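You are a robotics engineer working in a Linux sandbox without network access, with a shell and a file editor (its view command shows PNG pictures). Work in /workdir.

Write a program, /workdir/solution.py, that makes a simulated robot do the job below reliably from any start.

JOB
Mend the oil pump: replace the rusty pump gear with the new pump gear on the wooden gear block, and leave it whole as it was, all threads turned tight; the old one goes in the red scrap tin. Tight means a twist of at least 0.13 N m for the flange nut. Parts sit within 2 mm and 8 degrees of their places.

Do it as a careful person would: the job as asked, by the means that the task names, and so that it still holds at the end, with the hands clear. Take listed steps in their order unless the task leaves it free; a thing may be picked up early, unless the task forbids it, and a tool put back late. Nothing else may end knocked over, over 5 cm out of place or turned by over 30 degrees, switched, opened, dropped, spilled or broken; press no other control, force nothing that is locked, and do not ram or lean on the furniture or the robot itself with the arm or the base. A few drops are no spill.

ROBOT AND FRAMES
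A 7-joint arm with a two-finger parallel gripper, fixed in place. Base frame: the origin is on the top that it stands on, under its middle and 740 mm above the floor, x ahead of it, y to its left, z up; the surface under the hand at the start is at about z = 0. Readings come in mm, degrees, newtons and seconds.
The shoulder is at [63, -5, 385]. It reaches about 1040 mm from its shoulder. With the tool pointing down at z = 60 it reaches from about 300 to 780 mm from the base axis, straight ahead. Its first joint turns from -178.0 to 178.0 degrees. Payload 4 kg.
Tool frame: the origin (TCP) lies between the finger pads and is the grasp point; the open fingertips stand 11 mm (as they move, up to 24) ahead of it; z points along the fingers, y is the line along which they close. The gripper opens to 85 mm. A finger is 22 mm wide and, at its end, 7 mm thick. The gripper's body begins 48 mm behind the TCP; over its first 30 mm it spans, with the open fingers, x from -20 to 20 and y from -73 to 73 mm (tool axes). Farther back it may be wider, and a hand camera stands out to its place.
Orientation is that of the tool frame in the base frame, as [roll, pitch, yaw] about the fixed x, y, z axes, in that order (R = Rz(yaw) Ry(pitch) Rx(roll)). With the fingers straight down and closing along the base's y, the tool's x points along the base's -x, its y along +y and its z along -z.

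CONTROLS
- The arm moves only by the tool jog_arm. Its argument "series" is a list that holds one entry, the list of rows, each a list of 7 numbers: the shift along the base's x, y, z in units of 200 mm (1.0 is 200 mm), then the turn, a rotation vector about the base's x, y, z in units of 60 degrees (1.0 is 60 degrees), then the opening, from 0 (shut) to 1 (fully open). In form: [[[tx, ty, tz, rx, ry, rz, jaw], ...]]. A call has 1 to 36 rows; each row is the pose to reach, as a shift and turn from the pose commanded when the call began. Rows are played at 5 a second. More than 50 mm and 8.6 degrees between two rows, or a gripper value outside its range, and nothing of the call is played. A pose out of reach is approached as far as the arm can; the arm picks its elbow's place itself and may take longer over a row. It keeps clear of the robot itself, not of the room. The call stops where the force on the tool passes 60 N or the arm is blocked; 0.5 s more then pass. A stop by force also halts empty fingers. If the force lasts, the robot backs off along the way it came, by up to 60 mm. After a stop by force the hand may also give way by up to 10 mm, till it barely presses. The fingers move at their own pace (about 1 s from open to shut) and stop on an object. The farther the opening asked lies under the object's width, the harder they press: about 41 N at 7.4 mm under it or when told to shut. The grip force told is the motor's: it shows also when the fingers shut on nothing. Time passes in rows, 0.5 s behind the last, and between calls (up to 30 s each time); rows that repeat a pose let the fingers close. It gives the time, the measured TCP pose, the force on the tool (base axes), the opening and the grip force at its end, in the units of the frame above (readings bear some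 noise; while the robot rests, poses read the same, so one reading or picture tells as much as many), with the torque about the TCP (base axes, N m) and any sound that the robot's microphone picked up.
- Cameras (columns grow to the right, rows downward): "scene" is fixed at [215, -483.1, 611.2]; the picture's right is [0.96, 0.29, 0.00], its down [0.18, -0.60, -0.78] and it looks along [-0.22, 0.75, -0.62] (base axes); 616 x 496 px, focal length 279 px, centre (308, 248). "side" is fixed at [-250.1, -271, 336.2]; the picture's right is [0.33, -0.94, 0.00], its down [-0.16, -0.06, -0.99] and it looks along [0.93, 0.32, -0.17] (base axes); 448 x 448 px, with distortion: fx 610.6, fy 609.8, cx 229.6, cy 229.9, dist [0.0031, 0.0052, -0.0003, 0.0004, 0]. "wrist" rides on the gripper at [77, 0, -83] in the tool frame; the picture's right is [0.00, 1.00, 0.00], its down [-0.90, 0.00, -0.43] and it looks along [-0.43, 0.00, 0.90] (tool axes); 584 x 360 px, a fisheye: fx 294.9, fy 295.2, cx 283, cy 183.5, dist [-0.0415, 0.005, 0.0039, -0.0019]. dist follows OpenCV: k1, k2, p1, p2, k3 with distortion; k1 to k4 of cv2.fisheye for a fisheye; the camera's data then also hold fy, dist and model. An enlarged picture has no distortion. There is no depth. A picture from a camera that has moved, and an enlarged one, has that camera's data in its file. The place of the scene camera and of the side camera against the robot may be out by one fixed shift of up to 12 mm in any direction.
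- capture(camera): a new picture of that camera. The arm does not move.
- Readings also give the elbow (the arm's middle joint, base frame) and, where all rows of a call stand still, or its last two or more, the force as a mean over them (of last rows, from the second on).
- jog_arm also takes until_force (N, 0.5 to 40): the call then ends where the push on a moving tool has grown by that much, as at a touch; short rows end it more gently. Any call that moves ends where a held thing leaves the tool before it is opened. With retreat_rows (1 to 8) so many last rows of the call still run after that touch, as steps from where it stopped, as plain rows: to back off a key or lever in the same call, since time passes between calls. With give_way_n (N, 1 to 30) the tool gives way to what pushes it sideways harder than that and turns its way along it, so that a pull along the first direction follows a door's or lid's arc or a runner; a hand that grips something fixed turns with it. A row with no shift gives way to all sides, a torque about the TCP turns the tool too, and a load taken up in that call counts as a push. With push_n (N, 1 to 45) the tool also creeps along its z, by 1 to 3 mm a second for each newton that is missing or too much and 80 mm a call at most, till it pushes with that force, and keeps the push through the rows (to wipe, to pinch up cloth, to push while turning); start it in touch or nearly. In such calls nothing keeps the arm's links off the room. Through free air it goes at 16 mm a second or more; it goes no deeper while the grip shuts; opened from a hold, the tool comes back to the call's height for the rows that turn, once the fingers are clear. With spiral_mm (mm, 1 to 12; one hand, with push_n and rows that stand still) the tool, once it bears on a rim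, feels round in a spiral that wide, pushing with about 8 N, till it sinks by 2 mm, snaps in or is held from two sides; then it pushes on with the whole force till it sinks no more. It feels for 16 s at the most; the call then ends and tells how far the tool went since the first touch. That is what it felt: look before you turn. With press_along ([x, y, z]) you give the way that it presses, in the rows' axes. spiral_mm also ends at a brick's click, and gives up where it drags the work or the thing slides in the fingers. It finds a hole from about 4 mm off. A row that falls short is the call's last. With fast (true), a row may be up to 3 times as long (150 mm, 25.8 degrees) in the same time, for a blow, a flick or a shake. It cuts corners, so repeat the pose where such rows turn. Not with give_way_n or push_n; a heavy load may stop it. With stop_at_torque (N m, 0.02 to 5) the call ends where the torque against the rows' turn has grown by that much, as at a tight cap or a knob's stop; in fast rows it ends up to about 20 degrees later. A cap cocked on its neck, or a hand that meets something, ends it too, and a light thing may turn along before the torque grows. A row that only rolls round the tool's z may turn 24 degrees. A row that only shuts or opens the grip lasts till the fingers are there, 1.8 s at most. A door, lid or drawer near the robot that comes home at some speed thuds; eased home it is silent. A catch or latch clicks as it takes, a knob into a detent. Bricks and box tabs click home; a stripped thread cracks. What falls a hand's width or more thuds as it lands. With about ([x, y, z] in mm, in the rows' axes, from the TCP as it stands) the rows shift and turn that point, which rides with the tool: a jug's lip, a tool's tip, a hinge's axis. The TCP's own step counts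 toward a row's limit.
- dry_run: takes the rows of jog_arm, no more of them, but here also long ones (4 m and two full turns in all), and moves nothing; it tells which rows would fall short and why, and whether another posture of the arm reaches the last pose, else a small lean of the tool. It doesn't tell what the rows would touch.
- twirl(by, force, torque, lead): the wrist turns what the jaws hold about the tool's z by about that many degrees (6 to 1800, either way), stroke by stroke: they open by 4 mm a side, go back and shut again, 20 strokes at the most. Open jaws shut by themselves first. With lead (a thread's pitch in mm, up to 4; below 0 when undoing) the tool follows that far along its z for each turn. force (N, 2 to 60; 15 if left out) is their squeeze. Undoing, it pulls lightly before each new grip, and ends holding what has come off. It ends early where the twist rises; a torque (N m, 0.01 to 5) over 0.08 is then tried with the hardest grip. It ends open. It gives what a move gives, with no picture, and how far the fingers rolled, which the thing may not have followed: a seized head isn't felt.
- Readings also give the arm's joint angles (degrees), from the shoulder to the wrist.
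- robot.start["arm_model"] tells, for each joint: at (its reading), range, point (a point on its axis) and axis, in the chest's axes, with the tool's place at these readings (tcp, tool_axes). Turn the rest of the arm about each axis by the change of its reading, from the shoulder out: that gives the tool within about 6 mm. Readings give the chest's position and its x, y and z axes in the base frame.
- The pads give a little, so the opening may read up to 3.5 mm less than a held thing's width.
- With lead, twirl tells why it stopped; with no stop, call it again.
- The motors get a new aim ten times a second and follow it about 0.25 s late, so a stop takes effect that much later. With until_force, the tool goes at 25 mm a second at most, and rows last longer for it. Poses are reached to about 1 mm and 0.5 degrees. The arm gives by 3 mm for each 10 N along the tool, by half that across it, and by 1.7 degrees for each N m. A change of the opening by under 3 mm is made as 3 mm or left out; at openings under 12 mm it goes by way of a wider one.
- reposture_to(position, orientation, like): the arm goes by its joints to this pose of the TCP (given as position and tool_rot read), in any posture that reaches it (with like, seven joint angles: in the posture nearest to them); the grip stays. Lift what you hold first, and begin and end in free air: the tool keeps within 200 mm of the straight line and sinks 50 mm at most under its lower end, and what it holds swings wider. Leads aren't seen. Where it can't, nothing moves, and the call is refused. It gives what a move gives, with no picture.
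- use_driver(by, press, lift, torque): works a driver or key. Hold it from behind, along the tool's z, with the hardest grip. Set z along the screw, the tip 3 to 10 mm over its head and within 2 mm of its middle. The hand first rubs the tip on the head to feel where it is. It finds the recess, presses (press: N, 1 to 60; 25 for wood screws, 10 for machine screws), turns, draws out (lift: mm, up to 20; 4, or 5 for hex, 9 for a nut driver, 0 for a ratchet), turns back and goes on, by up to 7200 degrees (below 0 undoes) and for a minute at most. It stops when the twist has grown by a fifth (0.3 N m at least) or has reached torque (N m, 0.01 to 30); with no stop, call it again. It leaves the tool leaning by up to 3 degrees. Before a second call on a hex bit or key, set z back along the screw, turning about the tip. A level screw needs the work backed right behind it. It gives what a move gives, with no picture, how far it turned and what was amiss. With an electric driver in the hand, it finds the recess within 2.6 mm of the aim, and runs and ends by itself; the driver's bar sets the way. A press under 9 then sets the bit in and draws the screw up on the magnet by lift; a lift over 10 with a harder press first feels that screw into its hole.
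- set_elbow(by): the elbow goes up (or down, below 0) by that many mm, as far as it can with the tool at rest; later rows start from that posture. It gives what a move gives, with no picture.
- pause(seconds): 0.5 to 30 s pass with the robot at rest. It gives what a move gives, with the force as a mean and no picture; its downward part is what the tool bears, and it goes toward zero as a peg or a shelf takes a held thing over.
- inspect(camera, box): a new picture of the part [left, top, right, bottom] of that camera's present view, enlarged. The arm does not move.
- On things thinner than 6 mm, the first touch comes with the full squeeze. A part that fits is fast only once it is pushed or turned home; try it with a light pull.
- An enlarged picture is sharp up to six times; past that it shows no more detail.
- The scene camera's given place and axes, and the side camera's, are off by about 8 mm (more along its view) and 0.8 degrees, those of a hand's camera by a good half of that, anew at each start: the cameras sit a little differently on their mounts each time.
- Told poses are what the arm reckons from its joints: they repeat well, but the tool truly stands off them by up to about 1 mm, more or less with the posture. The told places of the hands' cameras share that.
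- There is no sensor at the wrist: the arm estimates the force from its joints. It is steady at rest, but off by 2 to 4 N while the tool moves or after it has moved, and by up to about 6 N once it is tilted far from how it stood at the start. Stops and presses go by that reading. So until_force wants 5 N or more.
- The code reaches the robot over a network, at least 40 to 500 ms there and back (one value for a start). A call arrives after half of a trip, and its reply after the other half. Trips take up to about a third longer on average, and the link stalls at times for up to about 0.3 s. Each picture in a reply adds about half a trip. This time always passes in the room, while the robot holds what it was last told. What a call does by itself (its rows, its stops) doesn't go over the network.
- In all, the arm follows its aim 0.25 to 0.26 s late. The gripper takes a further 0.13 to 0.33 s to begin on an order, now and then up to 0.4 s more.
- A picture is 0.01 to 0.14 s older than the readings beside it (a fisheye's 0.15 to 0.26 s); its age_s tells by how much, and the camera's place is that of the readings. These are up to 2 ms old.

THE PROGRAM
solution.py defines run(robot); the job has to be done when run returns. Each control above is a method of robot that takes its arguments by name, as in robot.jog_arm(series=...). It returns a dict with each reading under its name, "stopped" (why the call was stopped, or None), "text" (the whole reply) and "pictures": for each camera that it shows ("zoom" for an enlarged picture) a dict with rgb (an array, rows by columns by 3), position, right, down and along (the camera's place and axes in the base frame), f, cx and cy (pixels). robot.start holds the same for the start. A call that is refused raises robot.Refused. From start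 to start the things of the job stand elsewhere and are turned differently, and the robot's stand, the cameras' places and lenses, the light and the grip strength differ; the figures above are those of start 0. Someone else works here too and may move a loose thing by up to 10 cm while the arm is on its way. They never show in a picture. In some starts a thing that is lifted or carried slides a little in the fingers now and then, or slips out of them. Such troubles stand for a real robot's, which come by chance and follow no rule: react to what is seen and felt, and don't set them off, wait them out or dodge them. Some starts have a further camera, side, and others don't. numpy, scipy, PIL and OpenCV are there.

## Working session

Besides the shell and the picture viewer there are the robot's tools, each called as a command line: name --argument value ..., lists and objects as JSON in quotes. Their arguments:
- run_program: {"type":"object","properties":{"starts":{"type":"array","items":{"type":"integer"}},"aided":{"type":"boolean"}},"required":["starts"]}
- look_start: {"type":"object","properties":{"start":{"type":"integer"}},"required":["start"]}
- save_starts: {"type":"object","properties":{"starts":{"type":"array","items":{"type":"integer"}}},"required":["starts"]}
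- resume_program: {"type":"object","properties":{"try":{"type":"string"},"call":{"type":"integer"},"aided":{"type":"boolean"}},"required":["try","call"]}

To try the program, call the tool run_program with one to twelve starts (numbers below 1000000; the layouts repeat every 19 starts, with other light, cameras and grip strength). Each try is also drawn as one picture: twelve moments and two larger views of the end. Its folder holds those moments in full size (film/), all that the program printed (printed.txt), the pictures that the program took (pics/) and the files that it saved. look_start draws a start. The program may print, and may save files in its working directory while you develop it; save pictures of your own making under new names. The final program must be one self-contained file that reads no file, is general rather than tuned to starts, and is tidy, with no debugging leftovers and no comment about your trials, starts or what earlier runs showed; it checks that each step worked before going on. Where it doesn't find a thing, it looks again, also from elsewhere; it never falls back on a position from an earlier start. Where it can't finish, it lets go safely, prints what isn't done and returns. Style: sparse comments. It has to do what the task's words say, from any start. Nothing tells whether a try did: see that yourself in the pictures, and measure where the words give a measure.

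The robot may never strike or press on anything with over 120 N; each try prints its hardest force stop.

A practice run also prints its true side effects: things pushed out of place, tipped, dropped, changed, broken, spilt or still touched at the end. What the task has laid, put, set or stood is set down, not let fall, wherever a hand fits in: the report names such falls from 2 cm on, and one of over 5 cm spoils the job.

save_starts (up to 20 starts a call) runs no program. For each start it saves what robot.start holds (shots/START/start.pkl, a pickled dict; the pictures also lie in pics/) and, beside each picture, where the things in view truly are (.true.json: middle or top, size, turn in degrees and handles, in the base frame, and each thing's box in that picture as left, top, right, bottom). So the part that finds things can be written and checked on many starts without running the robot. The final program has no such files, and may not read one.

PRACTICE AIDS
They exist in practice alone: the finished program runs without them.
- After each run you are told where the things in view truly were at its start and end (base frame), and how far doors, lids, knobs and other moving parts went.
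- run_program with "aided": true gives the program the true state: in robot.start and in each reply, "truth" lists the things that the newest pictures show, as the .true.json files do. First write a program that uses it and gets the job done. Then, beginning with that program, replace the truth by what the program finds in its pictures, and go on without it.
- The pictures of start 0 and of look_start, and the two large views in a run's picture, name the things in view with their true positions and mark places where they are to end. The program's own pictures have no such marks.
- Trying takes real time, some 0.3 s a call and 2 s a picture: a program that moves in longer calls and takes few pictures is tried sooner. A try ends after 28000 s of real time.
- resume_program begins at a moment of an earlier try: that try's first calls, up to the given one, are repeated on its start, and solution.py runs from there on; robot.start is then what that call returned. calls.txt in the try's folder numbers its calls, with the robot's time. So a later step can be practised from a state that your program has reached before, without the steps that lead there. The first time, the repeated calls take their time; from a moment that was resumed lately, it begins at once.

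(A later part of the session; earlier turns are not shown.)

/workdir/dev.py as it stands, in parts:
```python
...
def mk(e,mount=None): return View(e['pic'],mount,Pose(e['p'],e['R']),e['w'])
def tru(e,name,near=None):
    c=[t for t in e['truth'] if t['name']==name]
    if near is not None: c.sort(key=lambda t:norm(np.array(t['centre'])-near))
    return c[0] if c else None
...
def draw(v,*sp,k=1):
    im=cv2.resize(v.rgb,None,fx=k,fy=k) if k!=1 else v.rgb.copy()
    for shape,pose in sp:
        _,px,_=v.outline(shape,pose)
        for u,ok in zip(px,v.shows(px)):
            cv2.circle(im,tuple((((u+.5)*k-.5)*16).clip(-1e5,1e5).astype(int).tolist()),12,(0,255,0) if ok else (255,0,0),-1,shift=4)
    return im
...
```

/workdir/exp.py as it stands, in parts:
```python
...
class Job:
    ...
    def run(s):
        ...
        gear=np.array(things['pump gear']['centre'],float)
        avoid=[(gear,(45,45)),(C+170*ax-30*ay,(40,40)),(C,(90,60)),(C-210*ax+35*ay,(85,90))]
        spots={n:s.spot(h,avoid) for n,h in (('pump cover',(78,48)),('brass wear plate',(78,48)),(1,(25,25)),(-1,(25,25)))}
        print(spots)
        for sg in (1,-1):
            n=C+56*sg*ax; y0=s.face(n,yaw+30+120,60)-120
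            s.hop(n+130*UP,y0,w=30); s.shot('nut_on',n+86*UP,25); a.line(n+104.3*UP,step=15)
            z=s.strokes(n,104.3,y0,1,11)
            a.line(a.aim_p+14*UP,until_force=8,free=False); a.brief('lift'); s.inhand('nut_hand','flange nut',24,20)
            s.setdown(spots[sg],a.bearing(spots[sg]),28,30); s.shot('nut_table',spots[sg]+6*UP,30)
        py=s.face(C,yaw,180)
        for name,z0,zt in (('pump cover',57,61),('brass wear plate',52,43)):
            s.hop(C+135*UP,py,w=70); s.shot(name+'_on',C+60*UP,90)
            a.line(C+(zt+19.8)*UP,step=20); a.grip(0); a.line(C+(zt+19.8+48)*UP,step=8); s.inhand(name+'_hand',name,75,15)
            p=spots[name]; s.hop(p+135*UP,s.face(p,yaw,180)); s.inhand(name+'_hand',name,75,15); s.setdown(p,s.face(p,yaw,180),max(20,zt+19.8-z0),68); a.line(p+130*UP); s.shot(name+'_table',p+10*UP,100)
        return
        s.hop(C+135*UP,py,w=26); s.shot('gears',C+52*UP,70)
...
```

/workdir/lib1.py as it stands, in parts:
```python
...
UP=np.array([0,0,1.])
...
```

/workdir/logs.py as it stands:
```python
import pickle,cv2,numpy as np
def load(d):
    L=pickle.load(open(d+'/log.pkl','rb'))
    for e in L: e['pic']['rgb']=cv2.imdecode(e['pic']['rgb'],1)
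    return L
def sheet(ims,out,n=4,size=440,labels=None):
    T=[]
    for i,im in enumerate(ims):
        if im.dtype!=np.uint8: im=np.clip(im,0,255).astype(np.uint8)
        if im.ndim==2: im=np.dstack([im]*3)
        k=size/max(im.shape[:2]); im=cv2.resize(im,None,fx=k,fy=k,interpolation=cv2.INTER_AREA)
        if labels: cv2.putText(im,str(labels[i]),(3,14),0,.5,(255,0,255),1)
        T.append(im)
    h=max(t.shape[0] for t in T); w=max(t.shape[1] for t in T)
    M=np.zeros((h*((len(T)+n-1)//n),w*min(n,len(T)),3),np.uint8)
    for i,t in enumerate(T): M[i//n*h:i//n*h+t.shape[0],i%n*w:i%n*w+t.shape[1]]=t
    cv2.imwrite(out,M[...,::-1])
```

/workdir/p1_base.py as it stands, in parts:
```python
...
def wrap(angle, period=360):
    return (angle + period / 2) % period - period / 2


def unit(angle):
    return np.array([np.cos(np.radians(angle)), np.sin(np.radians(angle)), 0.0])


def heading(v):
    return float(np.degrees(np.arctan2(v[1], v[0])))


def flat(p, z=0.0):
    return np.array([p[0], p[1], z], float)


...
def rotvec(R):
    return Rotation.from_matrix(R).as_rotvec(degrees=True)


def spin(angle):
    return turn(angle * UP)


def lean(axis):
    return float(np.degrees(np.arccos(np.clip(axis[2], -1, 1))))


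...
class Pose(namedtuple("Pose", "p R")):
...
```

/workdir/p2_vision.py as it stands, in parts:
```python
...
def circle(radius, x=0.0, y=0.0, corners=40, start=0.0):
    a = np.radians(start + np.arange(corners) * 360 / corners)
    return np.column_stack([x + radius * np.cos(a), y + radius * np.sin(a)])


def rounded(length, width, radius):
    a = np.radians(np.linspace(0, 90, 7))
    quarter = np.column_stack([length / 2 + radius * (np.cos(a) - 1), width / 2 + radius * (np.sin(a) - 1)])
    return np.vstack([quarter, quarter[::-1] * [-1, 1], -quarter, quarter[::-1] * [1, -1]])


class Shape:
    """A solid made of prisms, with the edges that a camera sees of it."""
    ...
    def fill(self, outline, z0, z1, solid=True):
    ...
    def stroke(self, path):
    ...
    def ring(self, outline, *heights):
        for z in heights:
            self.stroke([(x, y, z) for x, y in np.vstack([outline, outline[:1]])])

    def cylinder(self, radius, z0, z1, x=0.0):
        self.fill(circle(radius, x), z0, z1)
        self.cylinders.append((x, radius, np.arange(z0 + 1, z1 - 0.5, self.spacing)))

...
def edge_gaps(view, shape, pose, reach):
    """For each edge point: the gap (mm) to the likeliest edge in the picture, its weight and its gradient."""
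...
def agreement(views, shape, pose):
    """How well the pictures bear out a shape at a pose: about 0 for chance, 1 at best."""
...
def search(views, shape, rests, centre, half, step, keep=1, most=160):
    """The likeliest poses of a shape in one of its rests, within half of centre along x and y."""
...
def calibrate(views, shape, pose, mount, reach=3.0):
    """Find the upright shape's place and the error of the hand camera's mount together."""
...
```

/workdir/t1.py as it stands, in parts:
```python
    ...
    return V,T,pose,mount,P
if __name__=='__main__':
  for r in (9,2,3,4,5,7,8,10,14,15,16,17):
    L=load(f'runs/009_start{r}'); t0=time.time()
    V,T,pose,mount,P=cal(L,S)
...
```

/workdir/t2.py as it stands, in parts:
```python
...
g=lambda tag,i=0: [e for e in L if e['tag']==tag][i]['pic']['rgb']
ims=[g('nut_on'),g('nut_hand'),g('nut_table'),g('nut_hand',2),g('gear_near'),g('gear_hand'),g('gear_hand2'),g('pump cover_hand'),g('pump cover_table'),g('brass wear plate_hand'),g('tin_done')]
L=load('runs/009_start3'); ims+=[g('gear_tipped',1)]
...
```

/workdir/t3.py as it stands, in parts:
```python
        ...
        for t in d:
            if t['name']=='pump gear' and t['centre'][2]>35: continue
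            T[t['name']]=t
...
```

View /workdir/v/a.png

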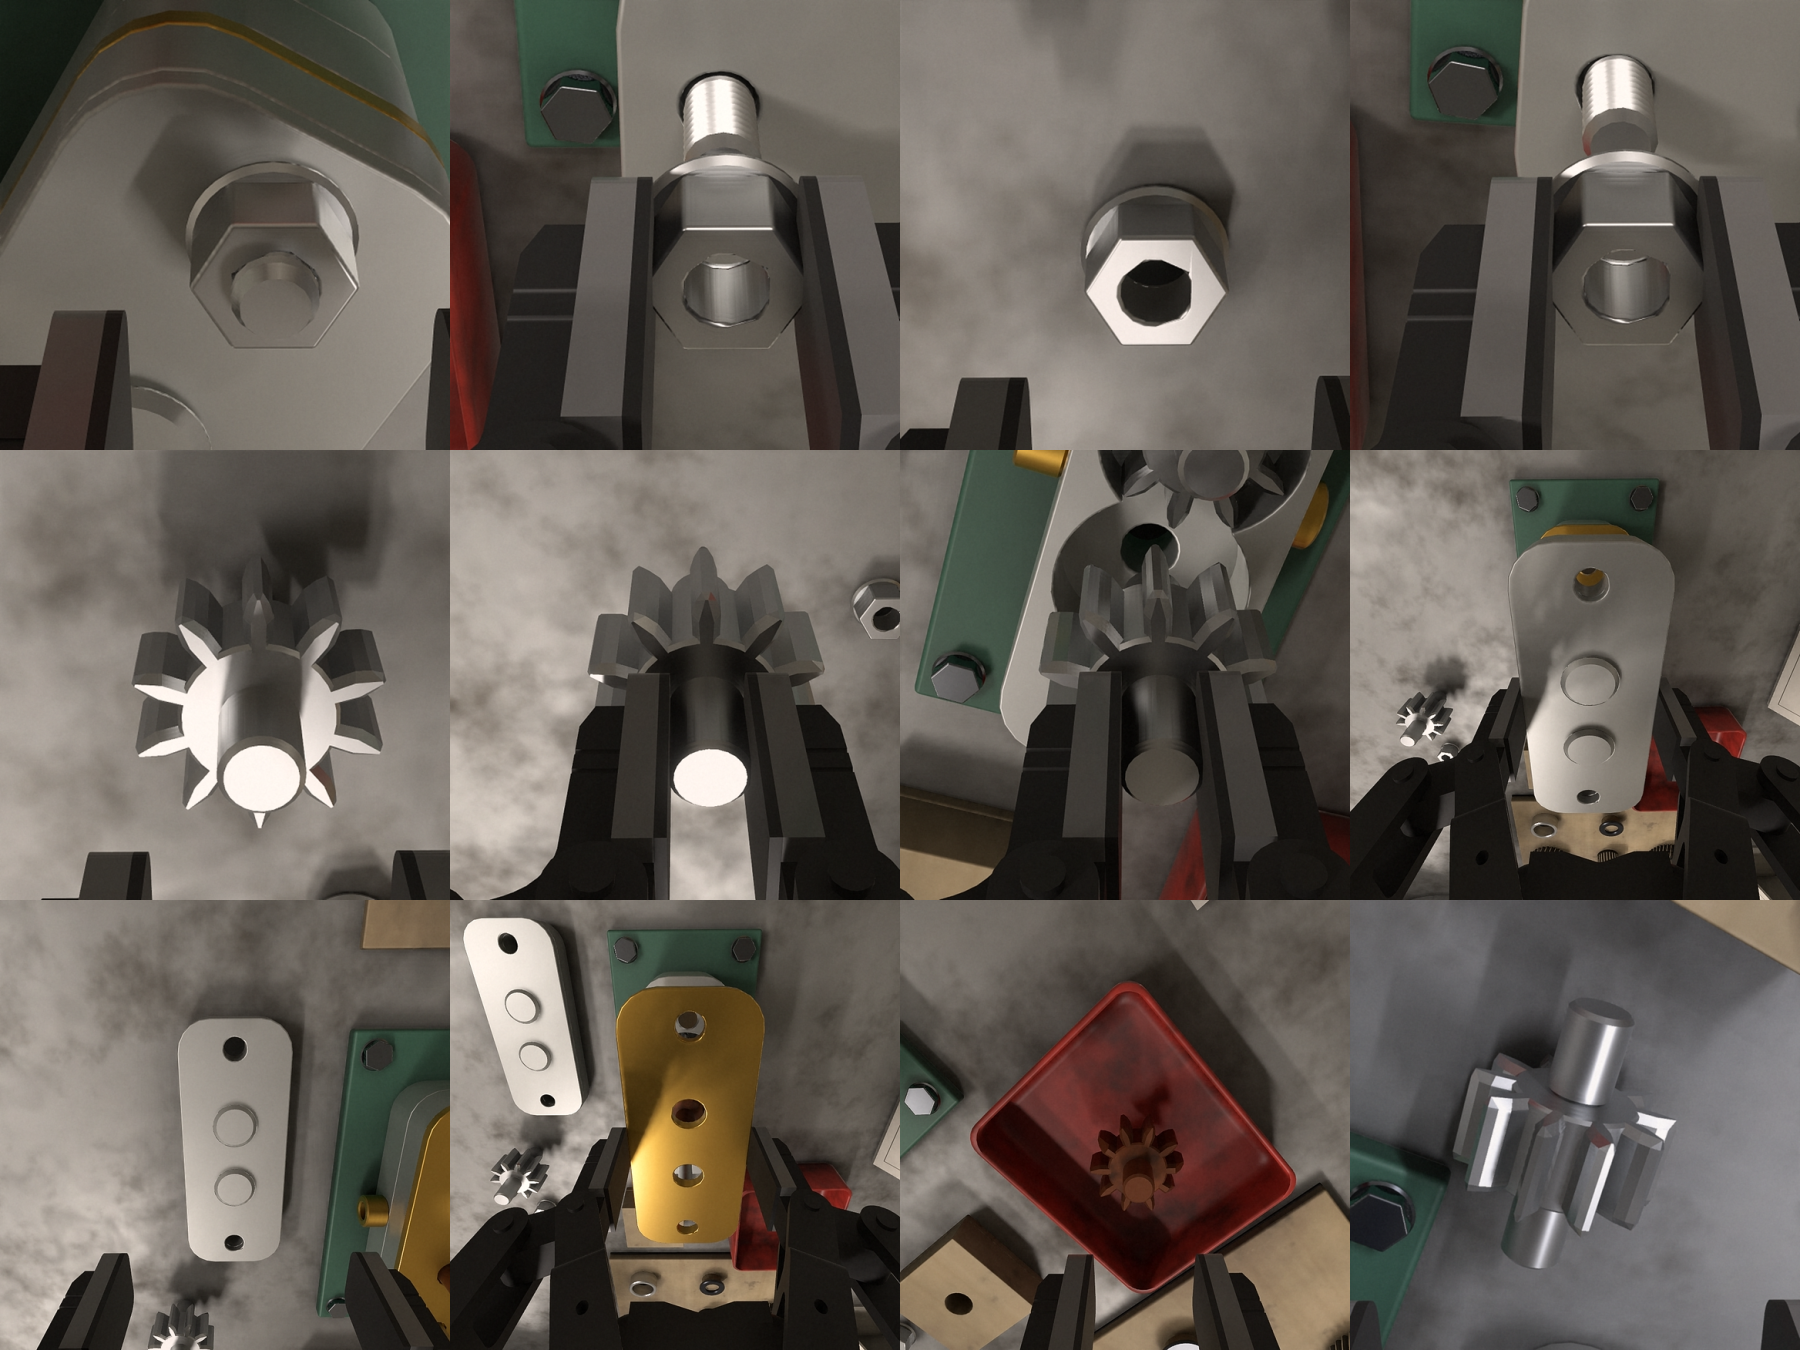

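```bash
cd /workdir && cat > t4.py <<'E'
from dev import *
D=dict(cl=140,cw=56,cr=17,bz=22.5,br=10.3,bb=11.3,gx=18,sh=6,gh=7.5,BL=190,BW=100,BZ=10,bw=50.5,pk=22,st=4.2,sr=5,
       root=12.4,tip=20.6,mid=17,th=1.2,shaft=6.3,face=5.5,hexr=9.8,bore=5.6,fl=10.5,fz=2,nh=12)
def teeth(d):
    tooth=np.array([(d['root'],-d['th'],0),(d['mid'],-d['th'],0),(d['tip'],-.2,0),(d['tip'],.2,0),(d['mid'],d['th'],0),(d['root'],d['th'],0),d['root']*unit(18)])
    return np.vstack([tooth@spin(a).T for a in range(0,360,36)])[:,:2]
def gear(d):
    s=Shape((21,21),-28,28,1.5); o=teeth(d)
    s.fill(o,-10,10); s.ring(o,-10,10)
    s.cylinder(d['shaft'],-27,-10); s.cylinder(d['shaft'],10,27); s.ring(circle(d['face']),-28,28); s.ring(circle(d['shaft']),-10,10)
    for a in range(0,360,36): s.stroke([d['tip']*unit(a)+z*UP for z in(-10,10)])
    return s
def nut(d):
    s=Shape((11,11),0,12,1.0); o=circle(d['hexr'],corners=6)
    s.fill(circle(d['fl']),0,d['fz']); s.ring(circle(d['fl']),0,d['fz'])
    s.fill(o,d['fz'],12); s.ring(o,d['nh'])
    for x,y in o: s.stroke([(x,y,d['fz']+1),(x,y,12)])
    s.fill(circle(d['bore']),0,12,False); s.ring(circle(d['bore']),0,d['nh'])
    return s
def cover(d,s=None,z=0,holes=True):
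    s=s or Shape((71,29),0,23,2.5); o=rounded(d['cl'],d['cw'],d['cr'])
    s.fill(o,z,z+19); s.ring(o,z+19)
    for k in(-1,1):
        s.fill(circle(d['br'],k*d['gx']),z+19,z+d['bz']); s.ring(circle(d['br'],k*d['gx']),z+d['bz']); s.ring(circle(d['bb'],k*d['gx']),z+19)
        if holes: s.fill(circle(d['sh'],k*56),z,z+19,False); s.ring(circle(d['sh'],k*56),z+19)
    return s
def plate(d):
    s=Shape((71,29),-2.5,2.5,2.5); o=rounded(d['cl'],d['cw'],d['cr'])
    s.fill(o,-2.5,2.5); s.ring(o,-2.5,2.5)
    for k in(-1,1):
        for r,x in((d['sh'],56),(d['gh'],d['gx'])): s.fill(circle(r,k*x),-2.5,2.5,False); s.ring(circle(r,k*x),-2.5,2.5)
    return s
def base(d):
    s=Shape((96,51),0,93,2.5); o=rounded(d['BL'],d['BW'],1)
    s.fill(o,0,d['BZ']); s.ring(o,d['BZ']); o=rounded(140,d['bw'],17); s.fill(o,10,52); s.ring(o,d['BZ']+.1)
    for k in(-1,1): s.fill(circle(5,k*56),52,92); s.ring(circle(d['st'],k*56),92)
    return s
def pump(d):
    s=base(d); s.fill(rounded(140,56,17),52,57); cover(d,s,57,False)
    for k in(-1,1): s.fill(circle(10,k*56),76,88)
    return s
def body(d):
    s=base(d); s.ring(rounded(140,d['bw'],17),52)
    for k in(-1,1):
        s.cylinder(d['sr'],52,90,k*56)
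        a=np.radians(np.linspace(-140,140,30)); s.stroke(np.c_[k*(d['gx']+d['pk']*np.cos(a)),d['pk']*np.sin(a),np.full(30,52)])
    return s
def cal(L,S):
    E=[e for e in L if e['tag']=='pump']; V=[mk(e) for e in E]
    t=tru(E[1],'pump cover'); T=Pose(flat(t['centre']),spin(t['yaw']))
    P=[search([v],S,[Pose(z*UP,spin(t['yaw']+a)) for a in(-1.5,0,1.5) for z in range(-12,13,4)],T.p,18,1.5)[0] for v in V]
    A=np.vstack([np.c_[EYE[:,:2],-v.told.R] for v in V]); b=np.concatenate([p.p for _,p in P])
    x=np.linalg.lstsq(A,b,rcond=None)[0]
    mount=Pose(x[2:],EYE)
    for v in V: v.camera=v.told@mount
    pose,mount=calibrate(V,S,Pose(flat(x),T.R),mount,3)
    return V,T,pose,mount,P
def sharp(views,shape,pose):
    tot=n=0
    for v in views:
        _,_,g,w=edge_gaps(v,shape,pose,0.5); tot+=(w*np.exp(-g*g/.08)).sum(); n+=len(g)
    return tot/n
def tune(mkshape,items,keys,slack):
    d=D
    for it in range(2):
        S=mkshape(d); items=[(V,fit(V,S,p,slack,reach=1.0)) for V,p in items]
        for k in keys:
            sc={}
            for dv in np.arange(-1.2,1.21,.2)*(1 if it==0 else .5)*(2 if k in('cr','mid') else 1):
                S=mkshape(dict(d,**{k:d[k]+dv})); sc[round(d[k]+dv,2)]=np.mean([sharp(V,S,p) for V,p in items])
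            d[k]=float(max(sc,key=sc.get))
    print(mkshape.__name__,{k:d[k] for k in keys},round(max(sc.values()),2)); return items
if __name__=='__main__':
  S=pump(D); I={k:[] for k in('pump','body','gear','nut','cover','plate')}
  for r in (9,7,8,14,15,16,17):
    L=load(f'runs/009_start{r}')
    V,T,pose,mount,P=cal(L,S)
    print(r,[round(float(s),2) for s,_ in P],(pose.p-T.p).round(2),round(wrap(pose.yaw-T.yaw),2),mount.p.round(1),rotvec(mount.R).round(2),round(agreement(V,S,pose),2))
    I['pump'].append((V,pose))
    for e in L:
        for tag,name,key,sh,z in(('gears',None,'body',0,0),('gear_near','pump gear','gear',gear,28),('nut_table','flange nut','nut',nut,0),('pump cover_table','pump cover','cover',cover,0),('brass wear plate_table','brass wear plate','plate',plate,2.5)):
            if e['tag']==tag and sum(1 for x in I[key] if x[0][0].r==r)<1:
                v=mk(e,mount); v.r=r
                if name is None: I[key].append(([v],pose)); continue
                t=tru(e,name,e['X'])
                if t and t['tilt']==0: I[key].append(([v],search([v],sh(D),[Pose(z*UP,spin(t['yaw']))],t['centre'],4,.5)[0][1]))
  sl=[3,3,1,.3,.3,3]
  tune(pump,I['pump'],['BL','BW','BZ','cr','bz','br','bb','gx','st'],sl)
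  tune(body,I['body'],['bw','pk','gx','sr'],sl)
  tune(gear,I['gear'],['root','tip','mid','th','shaft','face'],sl)
  tune(nut,I['nut'],['hexr','bore','fl','fz'],sl)
  tune(cover,I['cover'],['cl','cw','sh'],sl)
  tune(plate,I['plate'],['cl','cw','sh','gh','gx'],sl)
E
time python t4.py
```

```text
9 [0.67, 0.73, 0.66] [1.   0.95 0.  ] 0.53 [-5.1 -6.4  0.1] [-0.38  0.21 -0.18] 0.74
7 [0.68, 0.7, 0.62] [0.57 0.34 0.  ] -0.54 [-1.9 -0.7  0.9] [-0.86 -0.32  0.64] 0.7
8 [0.62, 0.68, 0.76] [-0.85 -2.    0.  ] 0.61 [ 1.4 -3.5  4. ] [ 0.06  0.21 -0.6 ] 0.72
14 [0.67, 0.73, 0.63] [ 0.25 -1.82 -0.  ] -0.56 [-3.4 -6.2 -5.1] [-0.73  0.06  0.03] 0.72
15 [0.71, 0.73, 0.64] [-1.01 -1.46 -0.  ] -0.45 [ -4.   -3.5 -15.1] [-0.39  0.45  0.63] 0.72
16 [0.63, 0.7, 0.63] [ 0.62 -1.85  0.  ] -0.72 [ 0.4 -2.8 10.3] [-0.87 -0.5   0.6 ] 0.68
17 [0.57, 0.68, 0.72] [ 1.79 -0.76 -0.  ] -0.29 [ 0.9  0.3 -7.1] [ 0.39 -0.08 -0.17] 0.69
pump {'BL': 189.6, 'BW': 100.9, 'BZ': 9.9, 'cr': 15.8, 'bz': 24.0, 'br': 10.0, 'bb': 9.5, 'gx': 17.7, 'st': 3.7} 0.28
body {'bw': 50.8, 'pk': 21.6, 'gx': 18.0, 'sr': 3.2} 0.57
gear {'root': 12.3, 'tip': 20.9, 'mid': 16.4, 'th': 1.2, 'shaft': 6.5, 'face': 5.5} 0.38
nut {'hexr': 9.6, 'bore': 4.8, 'fl': 9.8, 'fz': 2.8} 0.47
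cover {'cl': 140.2, 'cw': 55.8, 'sh': 5.7} 0.54
plate {'cl': 140.1, 'cw': 55.5, 'sh': 6.0, 'gh': 7.6, 'gx': 18.0} 0.4
real	0m46.449s
user	0m45.663s
sys	0m0.888s
```

```bash
cd /workdir && cat > t5.py <<'E'
from t4 import *
D.update(BL=190,BW=100,cr=16,bz=23,br=10,bb=11.4,gx=18,st=3.8,bw=50.8,pk=21.7,root=12.3,tip=20.9,mid=16.5,shaft=6.5,hexr=9.7,bore=5,sh=5.8,cw=55.8,gh=7.5)
S=pump(D); G=gear(D); N=nut(D); C=cover(D); PL=plate(D)
ims=[]
for r in (9,7,8,14,17,16):
    L=load(f'runs/009_start{r}')
    V,T,pose,mount,P=cal(L,S)
    f=fit(V,S,pose,[3,3,3,1,1,3],reach=1)
    print(r,(pose.p-T.p).round(2),'free',(f.p-T.p).round(2),rotvec(f.R@T.R.T).round(2))
    for e in L:
        for tag,name,sh,dz in(('nut_hand','flange nut',N,-6),('gear_hand','pump gear',G,0),('pump cover_hand','pump cover',C,-11.5),('brass wear plate_hand','brass wear plate',PL,0)):
            if e['tag']==tag and (t:=tru(e,name,e['X'])) and t['tilt']<3:
                v=mk(e,mount); tp=np.array(t['centre'])+dz*UP
                p=search([v],sh,[Pose((tp[2]+z)*UP,spin(t['yaw'])) for z in(-1,0,1)],tp,4,.5)[0][1]; p=fit([v],sh,p,[3,3,2,1,1,3],reach=1)
                H=Pose(e['p'],e['R']).inv@p
                print('   ',tag,'in hand',H.p.round(2),'vs truth',(p.p-tp).round(1),round(wrap(p.yaw-t['yaw']),1),'lean',round(lean(p.axis),1),round(agreement([v],sh,p),2))
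                if r==9 and len(ims)<6: ims.append(draw(v,(sh,p)))
sheet(ims,'v/a.png',3,584)
E
python t5.py | grep -v -e 'wear' | head -60
```

```text
9 [1.08 0.96 0.  ] free [1.05 0.8  0.01] [-0.16  0.08  0.13]
    nut_hand in hand [-0.43  1.08 29.94] vs truth [ 1.   0.1 -2.5] 0.1 lean 0.3 0.58
    nut_hand in hand [-0.45  1.08 31.25] vs truth [ 1.6 -0.7 -2.1] 0.6 lean 0.4 0.59
    pump cover_hand in hand [ 2.72 -1.39 23.38] vs truth [2.4 1.1 0.1] 0.2 lean 0.4 0.76
    gear_hand in hand [ 2.67 -0.87 35.86] vs truth [2.3 1.1 0.5] 0.4 lean 0.1 0.55
    pump cover_hand in hand [ 1.64 -1.1  23.83] vs truth [2.3 0.9 0.1] 0.3 lean 0.3 0.74
    nut_hand in hand [-0.22  1.28 30.54] vs truth [ 1.7 -0.2 -2.4] 0.0 lean 0.3 0.59
    nut_hand in hand [-1.17  2.5  29.71] vs truth [ 2.3 -0.1 -2.6] -0.1 lean 0.4 0.48
7 [ 0.53  0.63 -0.  ] free [0.62 0.6  0.  ] [-0.05 -0.09 -0.35]
    nut_hand in hand [-3.18  0.55 31.27] vs truth [ 2.9  1.2 -2.9] -0.4 lean 0.3 0.58
    nut_hand in hand [-3.13 -0.18 30.82] vs truth [ 2.9  0.1 -2. ] 0.3 lean 0.2 0.57
    pump cover_hand in hand [ 0.87  0.86 22.67] vs truth [1.  0.8 0.3] -0.1 lean 0.2 0.72
    gear_hand in hand [ 1.15  1.03 36.46] vs truth [0.9 0.9 0.1] 0.3 lean 0.5 0.52
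    pump cover_hand in hand [ 0.58  1.42 24.13] vs truth [1.2 0.4 0.9] -0.2 lean 0.2 0.73
    nut_hand in hand [-3.53  0.59 30.26] vs truth [ 3.1  0.9 -2.2] -0.5 lean 0.2 0.6
    nut_hand in hand [-3.28 -0.12 30.98] vs truth [ 2.7  0.9 -2.3] 0.8 lean 0.2 0.58
8 [-0.85 -2.07  0.  ] free [-0.92 -2.04 -0.02] [0.04 0.14 0.6 ]
    nut_hand in hand [-2.98 -2.02 30.46] vs truth [ 0.9 -2.9 -2.6] 0.5 lean 0.3 0.66
    nut_hand in hand [-0.6  -3.2  30.61] vs truth [-0.4 -3.2 -1.2] -1.6 lean 0.1 0.57
    pump cover_hand in hand [-0.48  1.56 23.58] vs truth [-1.  -1.8  0.3] 0.8 lean 0.6 0.68
    gear_hand in hand [-0.7   0.57 36.19] vs truth [-0.3 -0.7  0.8] 0.5 lean 0.3 0.46
    pump cover_hand in hand [-0.64  1.5  23.28] vs truth [-0.1 -1.7  0.6] 0.8 lean 0.5 0.67
    nut_hand in hand [-0.96 -2.53 29.91] vs truth [ 0.1 -2.7 -2.2] 1.1 lean 0.5 0.62
    nut_hand in hand [-1.6  -2.39 30.17] vs truth [ 0.5 -2.4 -2. ] 1.1 lean 0.5 0.63
14 [ 0.41 -1.85 -0.  ] free [ 0.4  -1.92  0.  ] [-0.07  0.01 -0.58]
    nut_hand in hand [-3.370e+00  2.000e-02  2.907e+01] vs truth [ 0.2 -3.3 -2.1] -0.2 lean 0.3 0.59
    nut_hand in hand [-3.29 -0.37 31.52] vs truth [ 0.  -2.9 -2. ] 0.1 lean 0.4 0.61
    pump cover_hand in hand [ 1.74  1.22 22.9 ] vs truth [ 1.  -1.9  0.6] -0.3 lean 0.3 0.75
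    gear_hand in hand [ 1.81  1.44 36.84] vs truth [ 0.8 -1.9 -0.5] -0.3 lean 0.5 0.51
    pump cover_hand in hand [ 1.04  1.5  23.6 ] vs truth [ 1.1 -2.1  0.2] -0.2 lean 0.1 0.76
    nut_hand in hand [-1.86 -0.62 30.18] vs truth [ 0.4 -3.3 -2.4] -0.1 lean 0.4 0.59
    nut_hand in hand [-2.5  -0.7  30.51] vs truth [ 0.1 -3.6 -2.1] 0.4 lean 0.4 0.61
17 [ 1.73 -0.76 -0.  ] free [ 1.65 -0.66 -0.03] [ 0.11  0.12 -0.39]
    nut_hand in hand [-3.17  0.69 31.43] vs truth [ 2.8 -1.2 -2.5] 0.8 lean 0.1 0.71
    nut_hand in hand [-2.05  0.2  30.99] vs truth [ 2.9 -1.  -2.3] 0.8 lean 0.1 0.65
    pump cover_hand in hand [ 1.91  0.71 23.4 ] vs truth [ 2.4 -1.3  0.3] -0.2 lean 0.3 0.71
    gear_hand in hand [ 1.89  0.95 36.02] vs truth [ 1.9 -0.6  0.8] 0.0 lean 0.3 0.5
    pump cover_hand in hand [ 1.77  0.53 24.17] vs truth [ 2.  -0.5  0.1] -0.3 lean 0.4 0.7
    nut_hand in hand [-2.92  0.36 30.52] vs truth [ 3.5 -0.7 -2.8] -0.0 lean 0.2 0.73
    nut_hand in hand [-3.49 -0.49 30.71] vs truth [ 3.1 -0.4 -2.3] 0.7 lean 0.1 0.66
16 [ 0.54 -1.99  0.  ] free [ 0.73 -2.23  0.03] [-0.18 -0.23 -0.71]
    nut_hand in hand [-4.47 -2.18 29.73] vs truth [ 1.6 -4.4 -2.9] -1.1 lean 0.2 0.61
    nut_hand in hand [-3.01 -1.79 30.49] vs truth [ 0.4 -4.3 -2.2] -0.5 lean 0.4 0.56
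    pump cover_hand in hand [-1.   -0.08 22.98] vs truth [-0.4 -0.5  0.8] -0.9 lean 0.4 0.76
    pump cover_hand in hand [2.000e-02 4.500e-01 2.372e+01] vs truth [ 0.4 -0.5  0.6] -0.9 lean 0.5 0.77
    nut_hand in hand [-2.41 -2.26 29.37] vs truth [ 1.4 -3.1 -1.8] -0.6 lean 0.3 0.54
    nut_hand in hand [-2.34 -2.45 30.75] vs truth [ 1.5 -4.2 -1.9] 0.2 lean 0.3 0.53
```

View /workdir/v/a.png

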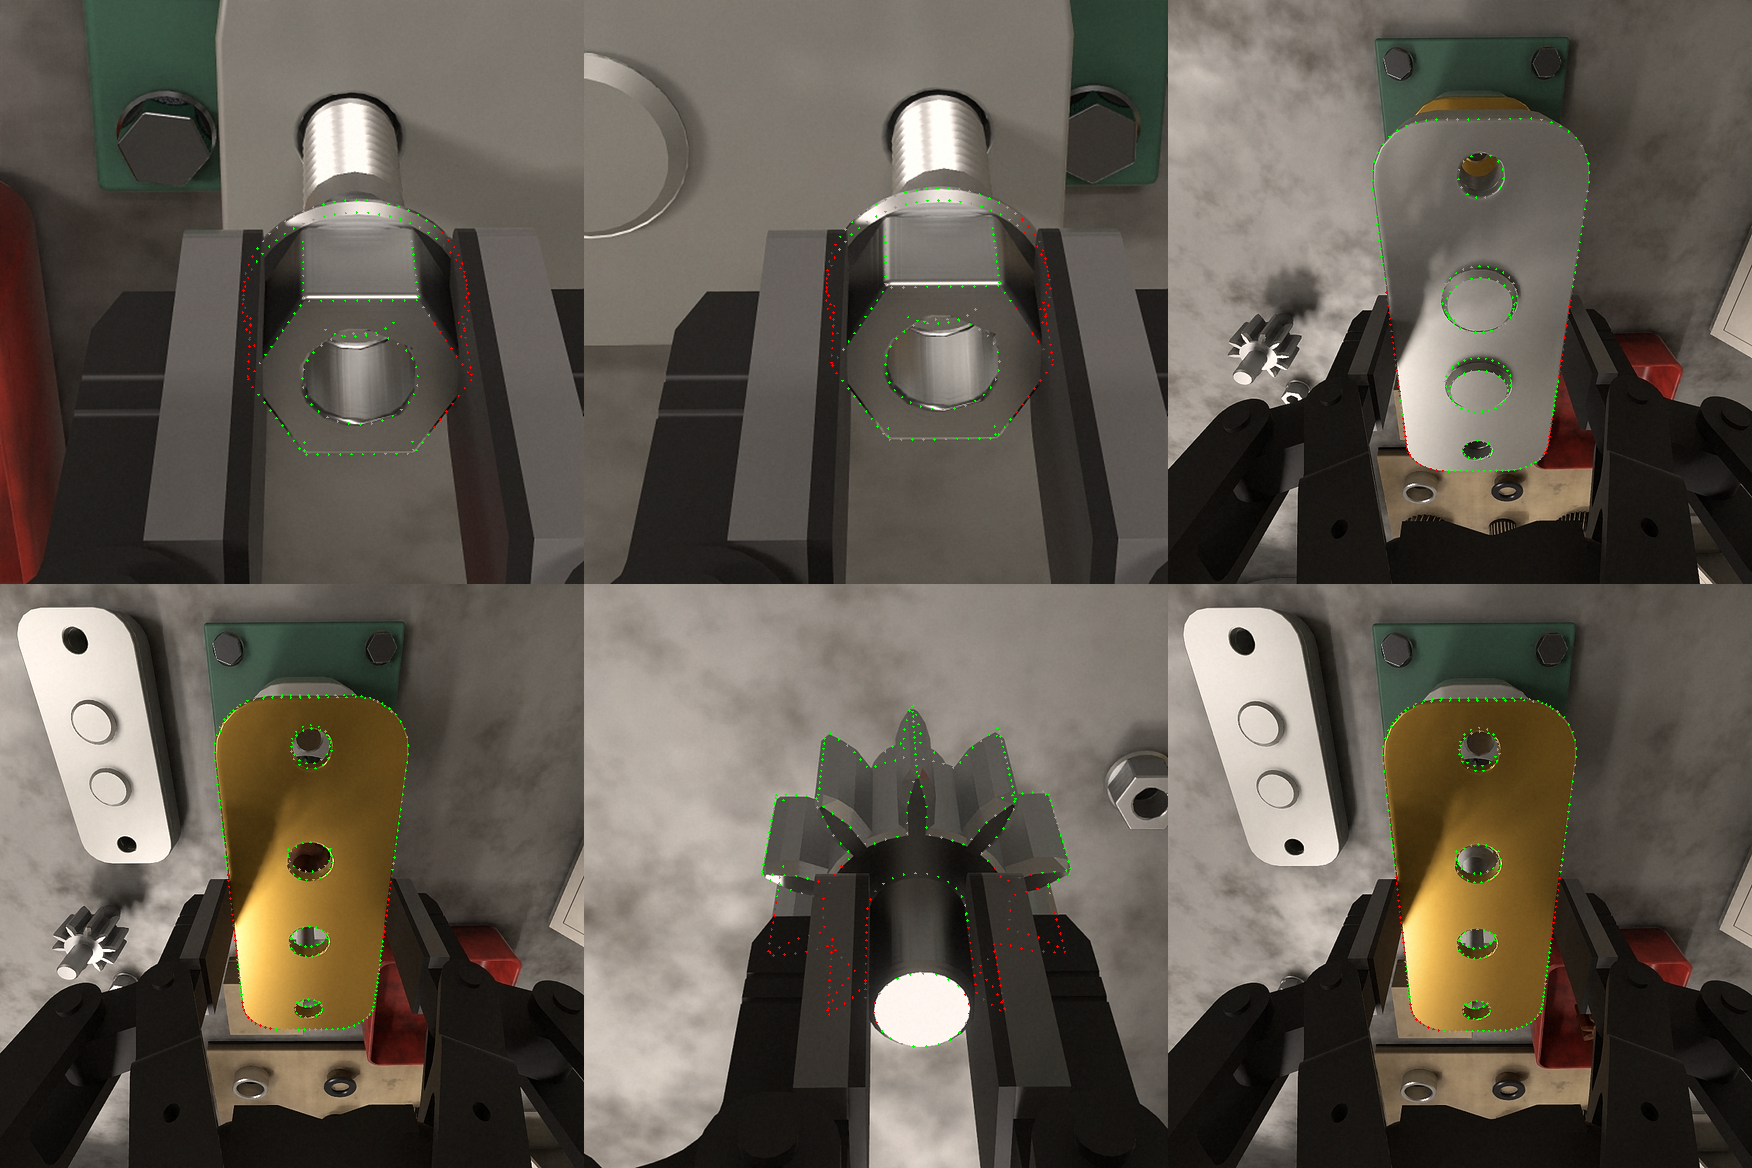

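```bash
cd /workdir && cat > t6.py <<'E'
from dev import *
np.set_printoptions(suppress=True,precision=2)
L=load('runs/009_start8')
for e in L[:22]:
    v=mk(e); H=Pose(e['p'],e['R']).inv@v.told
    print(e['tag'][:14].ljust(14),e['p'],round(heading(e['R'][:,0])),H.p,rotvec(H.R),e['w'],{k:round(float(x),1) for k,x in v.lens.items() if k in('f','cx','cy','age_s')})
E
python t6.py
```

```text
over           [319.3 239.9 330. ] 43 [ 75.39   0.29 -82.77] [-20.06 -19.96  88.25] 85.3 {'f': 294.9, 'cx': 283.0, 'cy': 183.5, 'age_s': 0.2}
over           [319.4 240.5 329.5] 103 [ 75.56  -1.28 -82.8 ] [-20.05 -20.06  88.51] 85.3 {'f': 294.9, 'cx': 283.0, 'cy': 183.5, 'age_s': 0.2}
over           [320.1 239.6 330.3] -18 [ 76.35   1.52 -82.77] [-19.98 -19.95  88.39] 85.3 {'f': 294.9, 'cx': 283.0, 'cy': 183.5, 'age_s': 0.2}
pump           [320.3 239.6 160.2] -37 [ 76.94   2.18 -82.49] [-19.89 -20.01  88.36] 85.3 {'f': 447.2, 'cx': 289.4, 'cy': 334.9, 'age_s': 0.2}
pump           [320.  240.6 159.6] 43 [ 74.98   0.87 -82.67] [-19.95 -20.04  88.55] 85.3 {'f': 445.2, 'cx': 285.6, 'cy': 333.9, 'age_s': 0.2}
pump           [320.2 239.8 160.5] 123 [ 76.1   -1.42 -82.34] [-20.02 -20.06  88.5 ] 85.3 {'f': 446.2, 'cx': 289.4, 'cy': 336.2, 'age_s': 0.2}
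nut_on         [375.8 239.8 130.1] -90 [ 78.56   1.11 -82.74] [-19.96 -20.04  88.42] 29.7 {'f': 1672.5, 'cx': 276.5, 'cy': 107.5, 'age_s': 0.2}
nut_hand       [376.3 239.3 128.9] 150 [ 76.8   -1.64 -83.3 ] [-19.95 -19.97  88.42] 16.7 {'f': 1449.9, 'cx': 275.2, 'cy': -22.1, 'age_s': 0.2}
nut_table      [459.5  40.2  68.4] 6 [ 76.3    1.74 -82.97] [-20.05 -20.06  88.46] 30.5 {'f': 1560.0, 'cx': 277.9, 'cy': 219.6, 'age_s': 0.2}
nut_on         [264.4 240.4 130.4] -90 [ 78.8    0.94 -82.73] [-19.98 -20.    88.4 ] 30.5 {'f': 1674.8, 'cx': 270.7, 'cy': 113.0, 'age_s': 0.2}
nut_hand       [264.6 239.8 129.4] 150 [ 77.23  -2.78 -82.91] [-20.02 -20.05  88.38] 16.7 {'f': 1449.9, 'cx': 275.2, 'cy': -22.1, 'age_s': 0.2}
nut_table      [349.9 -20.   68.8] -4 [ 75.96   1.87 -83.43] [-20.   -20.03  88.35] 30.5 {'f': 1542.9, 'cx': 280.5, 'cy': 217.6, 'age_s': 0.2}
pump cover_on  [320.6 239.4 134.6] 0 [ 75.71   1.68 -82.87] [-19.94 -19.94  88.45] 70.5 {'f': 447.2, 'cx': 288.1, 'cy': 280.8, 'age_s': 0.2}
pump cover_han [319.6 239.8 129.4] 0 [ 75.82   1.53 -82.67] [-19.92 -19.95  88.43] 55.9 {'f': 346.8, 'cx': 284.8, 'cy': 226.7, 'age_s': 0.2}
pump cover_tab [349.4  59.8 130.2] 0 [ 76.56   1.73 -82.93] [-19.99 -20.02  88.41] 68.9 {'f': 506.9, 'cx': 289.3, 'cy': 353.0, 'age_s': 0.2}
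brass wear pla [320.6 240.1 134.5] 0 [ 75.75   1.8  -82.83] [-19.97 -19.98  88.4 ] 68.9 {'f': 449.1, 'cx': 286.9, 'cy': 280.8, 'age_s': 0.2}
brass wear pla [320.6 239.6 120.8] 0 [ 75.88   1.38 -82.74] [-20.07 -19.95  88.4 ] 55.9 {'f': 346.8, 'cx': 284.8, 'cy': 226.7, 'age_s': 0.2}
brass wear pla [509.8 120.2 129.6] 0 [ 75.95   1.61 -83.26] [-19.98 -19.96  88.4 ] 68.9 {'f': 505.8, 'cx': 287.9, 'cy': 350.6, 'age_s': 0.2}
gears          [319.5 240.6 134.6] 0 [ 76.69   1.86 -82.73] [-20.04 -20.12  88.38] 25.9 {'f': 670.8, 'cx': 284.4, 'cy': 299.2, 'age_s': 0.3}
rusty_hand     [337.4 239.7 165.2] 0 [ 75.9    1.51 -82.6 ] [-20.   -19.92  88.4 ] 12.7 {'f': 1005.9, 'cx': 281.9, 'cy': 110.9, 'age_s': 0.2}
tin            [463.9 357.9 165.5] 41 [ 74.9    1.21 -82.44] [-20.01 -19.83  88.41] 12.7 {'f': 294.9, 'cx': 283.0, 'cy': 183.5, 'age_s': 0.2}
tin_z          [463.9 357.9 165.5] 41 [ 74.84   1.43 -81.94] [-20.   -19.91  88.44] 12.7 {'f': 667.6, 'cx': 282.8, 'cy': 391.3, 'age_s': 0.2}
```

```bash
cd /workdir && cat > t6.py <<'E'
from dev import *
np.set_printoptions(suppress=True,precision=2)
for r in (8,9,17,14,7):
    L=load(f'runs/009_start{r}')
    A=np.vstack([np.c_[e['R'],EYE[:,:2]] for e in L]); b=np.concatenate([e['pic']['position']-e['p'] for e in L])
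    x=np.linalg.lstsq(A,b,rcond=None)[0]; res=(b-A@x).reshape(-1,3)
    print(r,x,'res std',res.std(0),'max',abs(res).max(0))
    if r==8: print(np.c_[[e['p'] for e in L],res][:14])
print(L[5]['pic']['position'],L[5]['pic']['right'])
E
python t6.py; ls runs/009_start8 runs/009_start8/pics | head -20; tail -c 600 runs/009_start8/calls.txt
```

```text
8 [ 76.95   0.01 -82.84  -0.97  -1.61] res std [0.27 0.34 0.31] max [0.71 1.13 0.91]
[[319.3  239.9  330.     0.01   0.35  -0.08]
 [319.4  240.5  329.5    0.01  -0.03  -0.04]
 [320.1  239.6  330.3   -0.06   0.35  -0.07]
 [320.3  239.6  160.2   -0.33  -0.12  -0.34]
 [320.   240.6  159.6    0.11  -0.36  -0.18]
 [320.2  239.8  160.5    0.23   0.12  -0.51]
 [375.8  239.8  130.1   -0.13  -0.    -0.11]
 [376.3  239.3  128.9    0.27   0.1    0.46]
 [459.5   40.2   68.4    0.52  -0.17   0.12]
 [264.4  240.4  130.4    0.03  -0.24  -0.11]
 [264.6  239.8  129.4   -0.65  -0.68   0.06]
 [349.9  -20.    68.8   -0.13  -0.17   0.59]
 [320.6  239.4  134.6   -0.26  -0.05   0.03]
 [319.6  239.8  129.4   -0.16   0.09  -0.17]]
9 [ 77.06   0.13 -82.84   1.21   1.32] res std [0.36 0.25 0.43] max [1.05 0.64 1.73]
17 [ 76.94   0.01 -82.69   1.55  -0.34] res std [0.27 0.23 0.25] max [0.66 0.83 0.54]
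14 [ 76.99   0.01 -82.74   0.01  -1.75] res std [0.27 0.23 0.35] max [0.73 0.62 0.9 ]
7 [ 76.93   0.01 -82.79   1.08   0.78] res std [0.31 0.33 0.51] max [0.95 1.28 1.35]
[171.6 664.7 243.1] [ 0.43  0.9  -0.  ]
runs/009_start8:
calls.txt
film
film.png
log.pkl
pics
printed.txt
solution.py
trace.txt

runs/009_start8/pics:
000_scene.json
000_scene.png
000_side.json
000_side.png
000_wrist.json
000_wrist.png
004_wrist.json
004_wrist.png
006_wrist.json
t
213 471.4 s jog_arm
214 472.6 s jog_arm
215 473.9 s jog_arm
216 475.5 s jog_arm
217 480.7 s jog_arm
218 480.9 s inspect
219 482.0 s jog_arm
220 483.6 s jog_arm
221 483.8 s capture
222 487.5 s jog_arm
223 491.4 s jog_arm
224 495.0 s jog_arm
225 498.9 s jog_arm
226 502.5 s jog_arm
227 506.5 s jog_arm
228 510.6 s jog_arm
229 514.5 s jog_arm
230 518.1 s jog_arm
231 522.4 s jog_arm
232 526.0 s jog_arm
233 530.2 s jog_arm
234 533.6 s jog_arm
235 537.5 s jog_arm
236 541.0 s jog_arm
237 541.2 s capture
238 578.6 s twirl
239 579.6 s jog_arm
240 579.9 s inspect
241 581.5 s jog_arm
242 581.8 s capture
```

```bash
cd /workdir && cat > t6.py <<'E'
from t4 import *
np.set_printoptions(suppress=True,precision=2,linewidth=200)
D.update(BL=190,BW=100,cr=16,bz=23,br=10,bb=11.4,gx=18,st=3.8,bw=50.8,pk=21.7,root=12.3,tip=20.9,mid=16.5,shaft=6.5,hexr=9.7,bore=5,sh=5.8,cw=55.8,gh=7.5)
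S=pump(D); B=body(D)
for r in (8,9,17,14,7):
    L=load(f'runs/009_start{r}')
    V,T,pose,mount,P=cal(L,S)
    A=np.vstack([np.c_[e['R'],EYE[:,:2]] for e in L]); b=np.concatenate([e['pic']['position']-e['p'] for e in L])
    x=np.linalg.lstsq(A,b,rcond=None)[0]; res=(b-A@x).reshape(-1,3)
    o=[]
    for e,q in zip(L,res):
        if e['tag'] in('pump','gears','gears2','gear_over') or (e['tag']=='pump cover_on' and 0):
            f=fit([mk(e,mount)],S if e['tag']=='pump' else B,pose,[3,3,3,.01,.01,3],reach=1.5)
            o.append(np.r_[f.p-pose.p,wrap(f.yaw-pose.yaw),q,e['p']-T.p])
    print(r); print(np.array(o))
print(L[5]['pic']['position'].tolist(),L[5]['pic']['right'].tolist())
E
python t6.py
```

```text
8
[[  0.12  -0.12   0.4    0.16  -0.33  -0.12  -0.34   0.3   -0.4  160.2 ]
 [ -0.1   -0.07  -0.15   0.04   0.11  -0.36  -0.18   0.     0.6  159.6 ]
 [ -0.     0.01  -0.08  -0.21   0.23   0.12  -0.51   0.2   -0.2  160.5 ]
 [  0.65   0.25   0.49   0.18   0.71  -0.23  -0.11  -0.5    0.6  134.6 ]
 [  0.29   0.27  -0.48   0.22   0.27   0.5    0.72  17.2   -0.1  164.7 ]
 [  0.59  -0.47   1.03   0.15  -0.11  -0.21  -0.18  16.8    0.6  134.8 ]]
9
[[ -0.05   0.08  -0.27   0.08  -0.05  -0.     0.06   0.3   -1.1  160.7 ]
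 [  0.04   0.02  -0.08  -0.04   0.05   0.06   0.07  -0.8    0.5  159.4 ]
 [ -0.02   0.05   0.22  -0.01  -0.17   0.07  -0.14   0.3    0.4  159.2 ]
 [  0.4    0.13  -0.06   0.     0.08   0.01  -0.2    0.6    1.2  135.1 ]
 [  0.74  -0.54  -0.12   0.14   0.22  -0.28   0.66 -18.4    0.1  164.5 ]
 [  0.68  -0.04  -0.25  -0.06   0.3   -0.1    0.13 -17.9    0.   135.8 ]]
17
[[  0.11  -0.1    0.51   0.12   0.14  -0.3    0.48  -0.4   -0.1  159.4 ]
 [ -0.06  -0.12  -0.24   0.04   0.17  -0.01   0.24   0.     0.1  160.4 ]
 [ -0.03  -0.04  -0.26  -0.09   0.08   0.24   0.31   0.2   -0.1  160.4 ]
 [  0.36  -0.09  -0.16   0.18   0.66  -0.41  -0.13  -0.6    0.3  135.  ]
 [ -0.6   -0.23  -1.58   0.3    0.61  -0.83  -0.39  17.3    0.6  165.3 ]
 [ -0.01  -0.25   0.92   0.27  -0.1    0.06  -0.29  18.     0.1  135.1 ]]
14
[[  0.01   0.12  -0.21   0.2    0.29   0.02  -0.07  -0.2   -0.1  160.1 ]
 [ -0.01  -0.03   0.    -0.09   0.06   0.02   0.26  -0.7   -0.1  159.9 ]
 [ -0.06   0.13   0.3    0.1    0.21  -0.14   0.23  -0.4   -0.5  160.2 ]
 [  0.5   -0.11   0.32   0.11  -0.34   0.21   0.17   0.1   -0.2  135.2 ]
 [ -0.2   -0.74  -0.89   0.2   -0.26  -0.45  -0.07 -17.3    0.4  165.  ]
 [  0.43  -0.49  -0.5    0.03   0.36  -0.29   0.19 -18.1    0.2  135.6 ]]
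7
[[ -0.21  -0.1   -0.84  -0.01  -0.02  -0.08  -0.59   0.2    0.5  160.8 ]
 [ -0.09  -0.05   0.01  -0.09   0.16   0.02   0.01   0.5   -0.1  160.  ]
 [ -0.26   0.1    0.83   0.02  -0.56   0.45   0.41   0.4    0.1  159.9 ]
 [  0.04   0.21   0.73   0.12  -0.91  -0.6    0.38   0.5   -0.1  134.7 ]
 [ -0.37   0.01  -0.27   0.19  -0.29   0.2   -0.02  -0.3  -17.3  166.  ]
 [  0.01   0.33   0.67   0.04  -0.16   0.21   0.38   0.5  -17.9  134.7 ]]
[171.6, 664.7, 243.1] [0.4349, 0.9005, -0.0004]
```

```bash
cd /workdir
cat > t7.py <<'E'
from dev import *
L=load('runs/010_start4')
E=[e for e in L if e['tag']=='tile']
print([(e['p'].round().tolist(),round(heading(e['R'][:,0])),round(e['pic']['f'])) for e in E])
sheet([e['pic']['rgb'] for e in E][:12],'v/a.png',6,300)
E
python t7.py
```

```text
[([240.0, 530.0, 331.0], 71, 461), ([240.0, 530.0, 331.0], 71, 752), ([240.0, 530.0, 331.0], 71, 272), ([240.0, 530.0, 331.0], 71, 545), ([240.0, 530.0, 331.0], 71, 829), ([240.0, 530.0, 331.0], 71, 484)]
```

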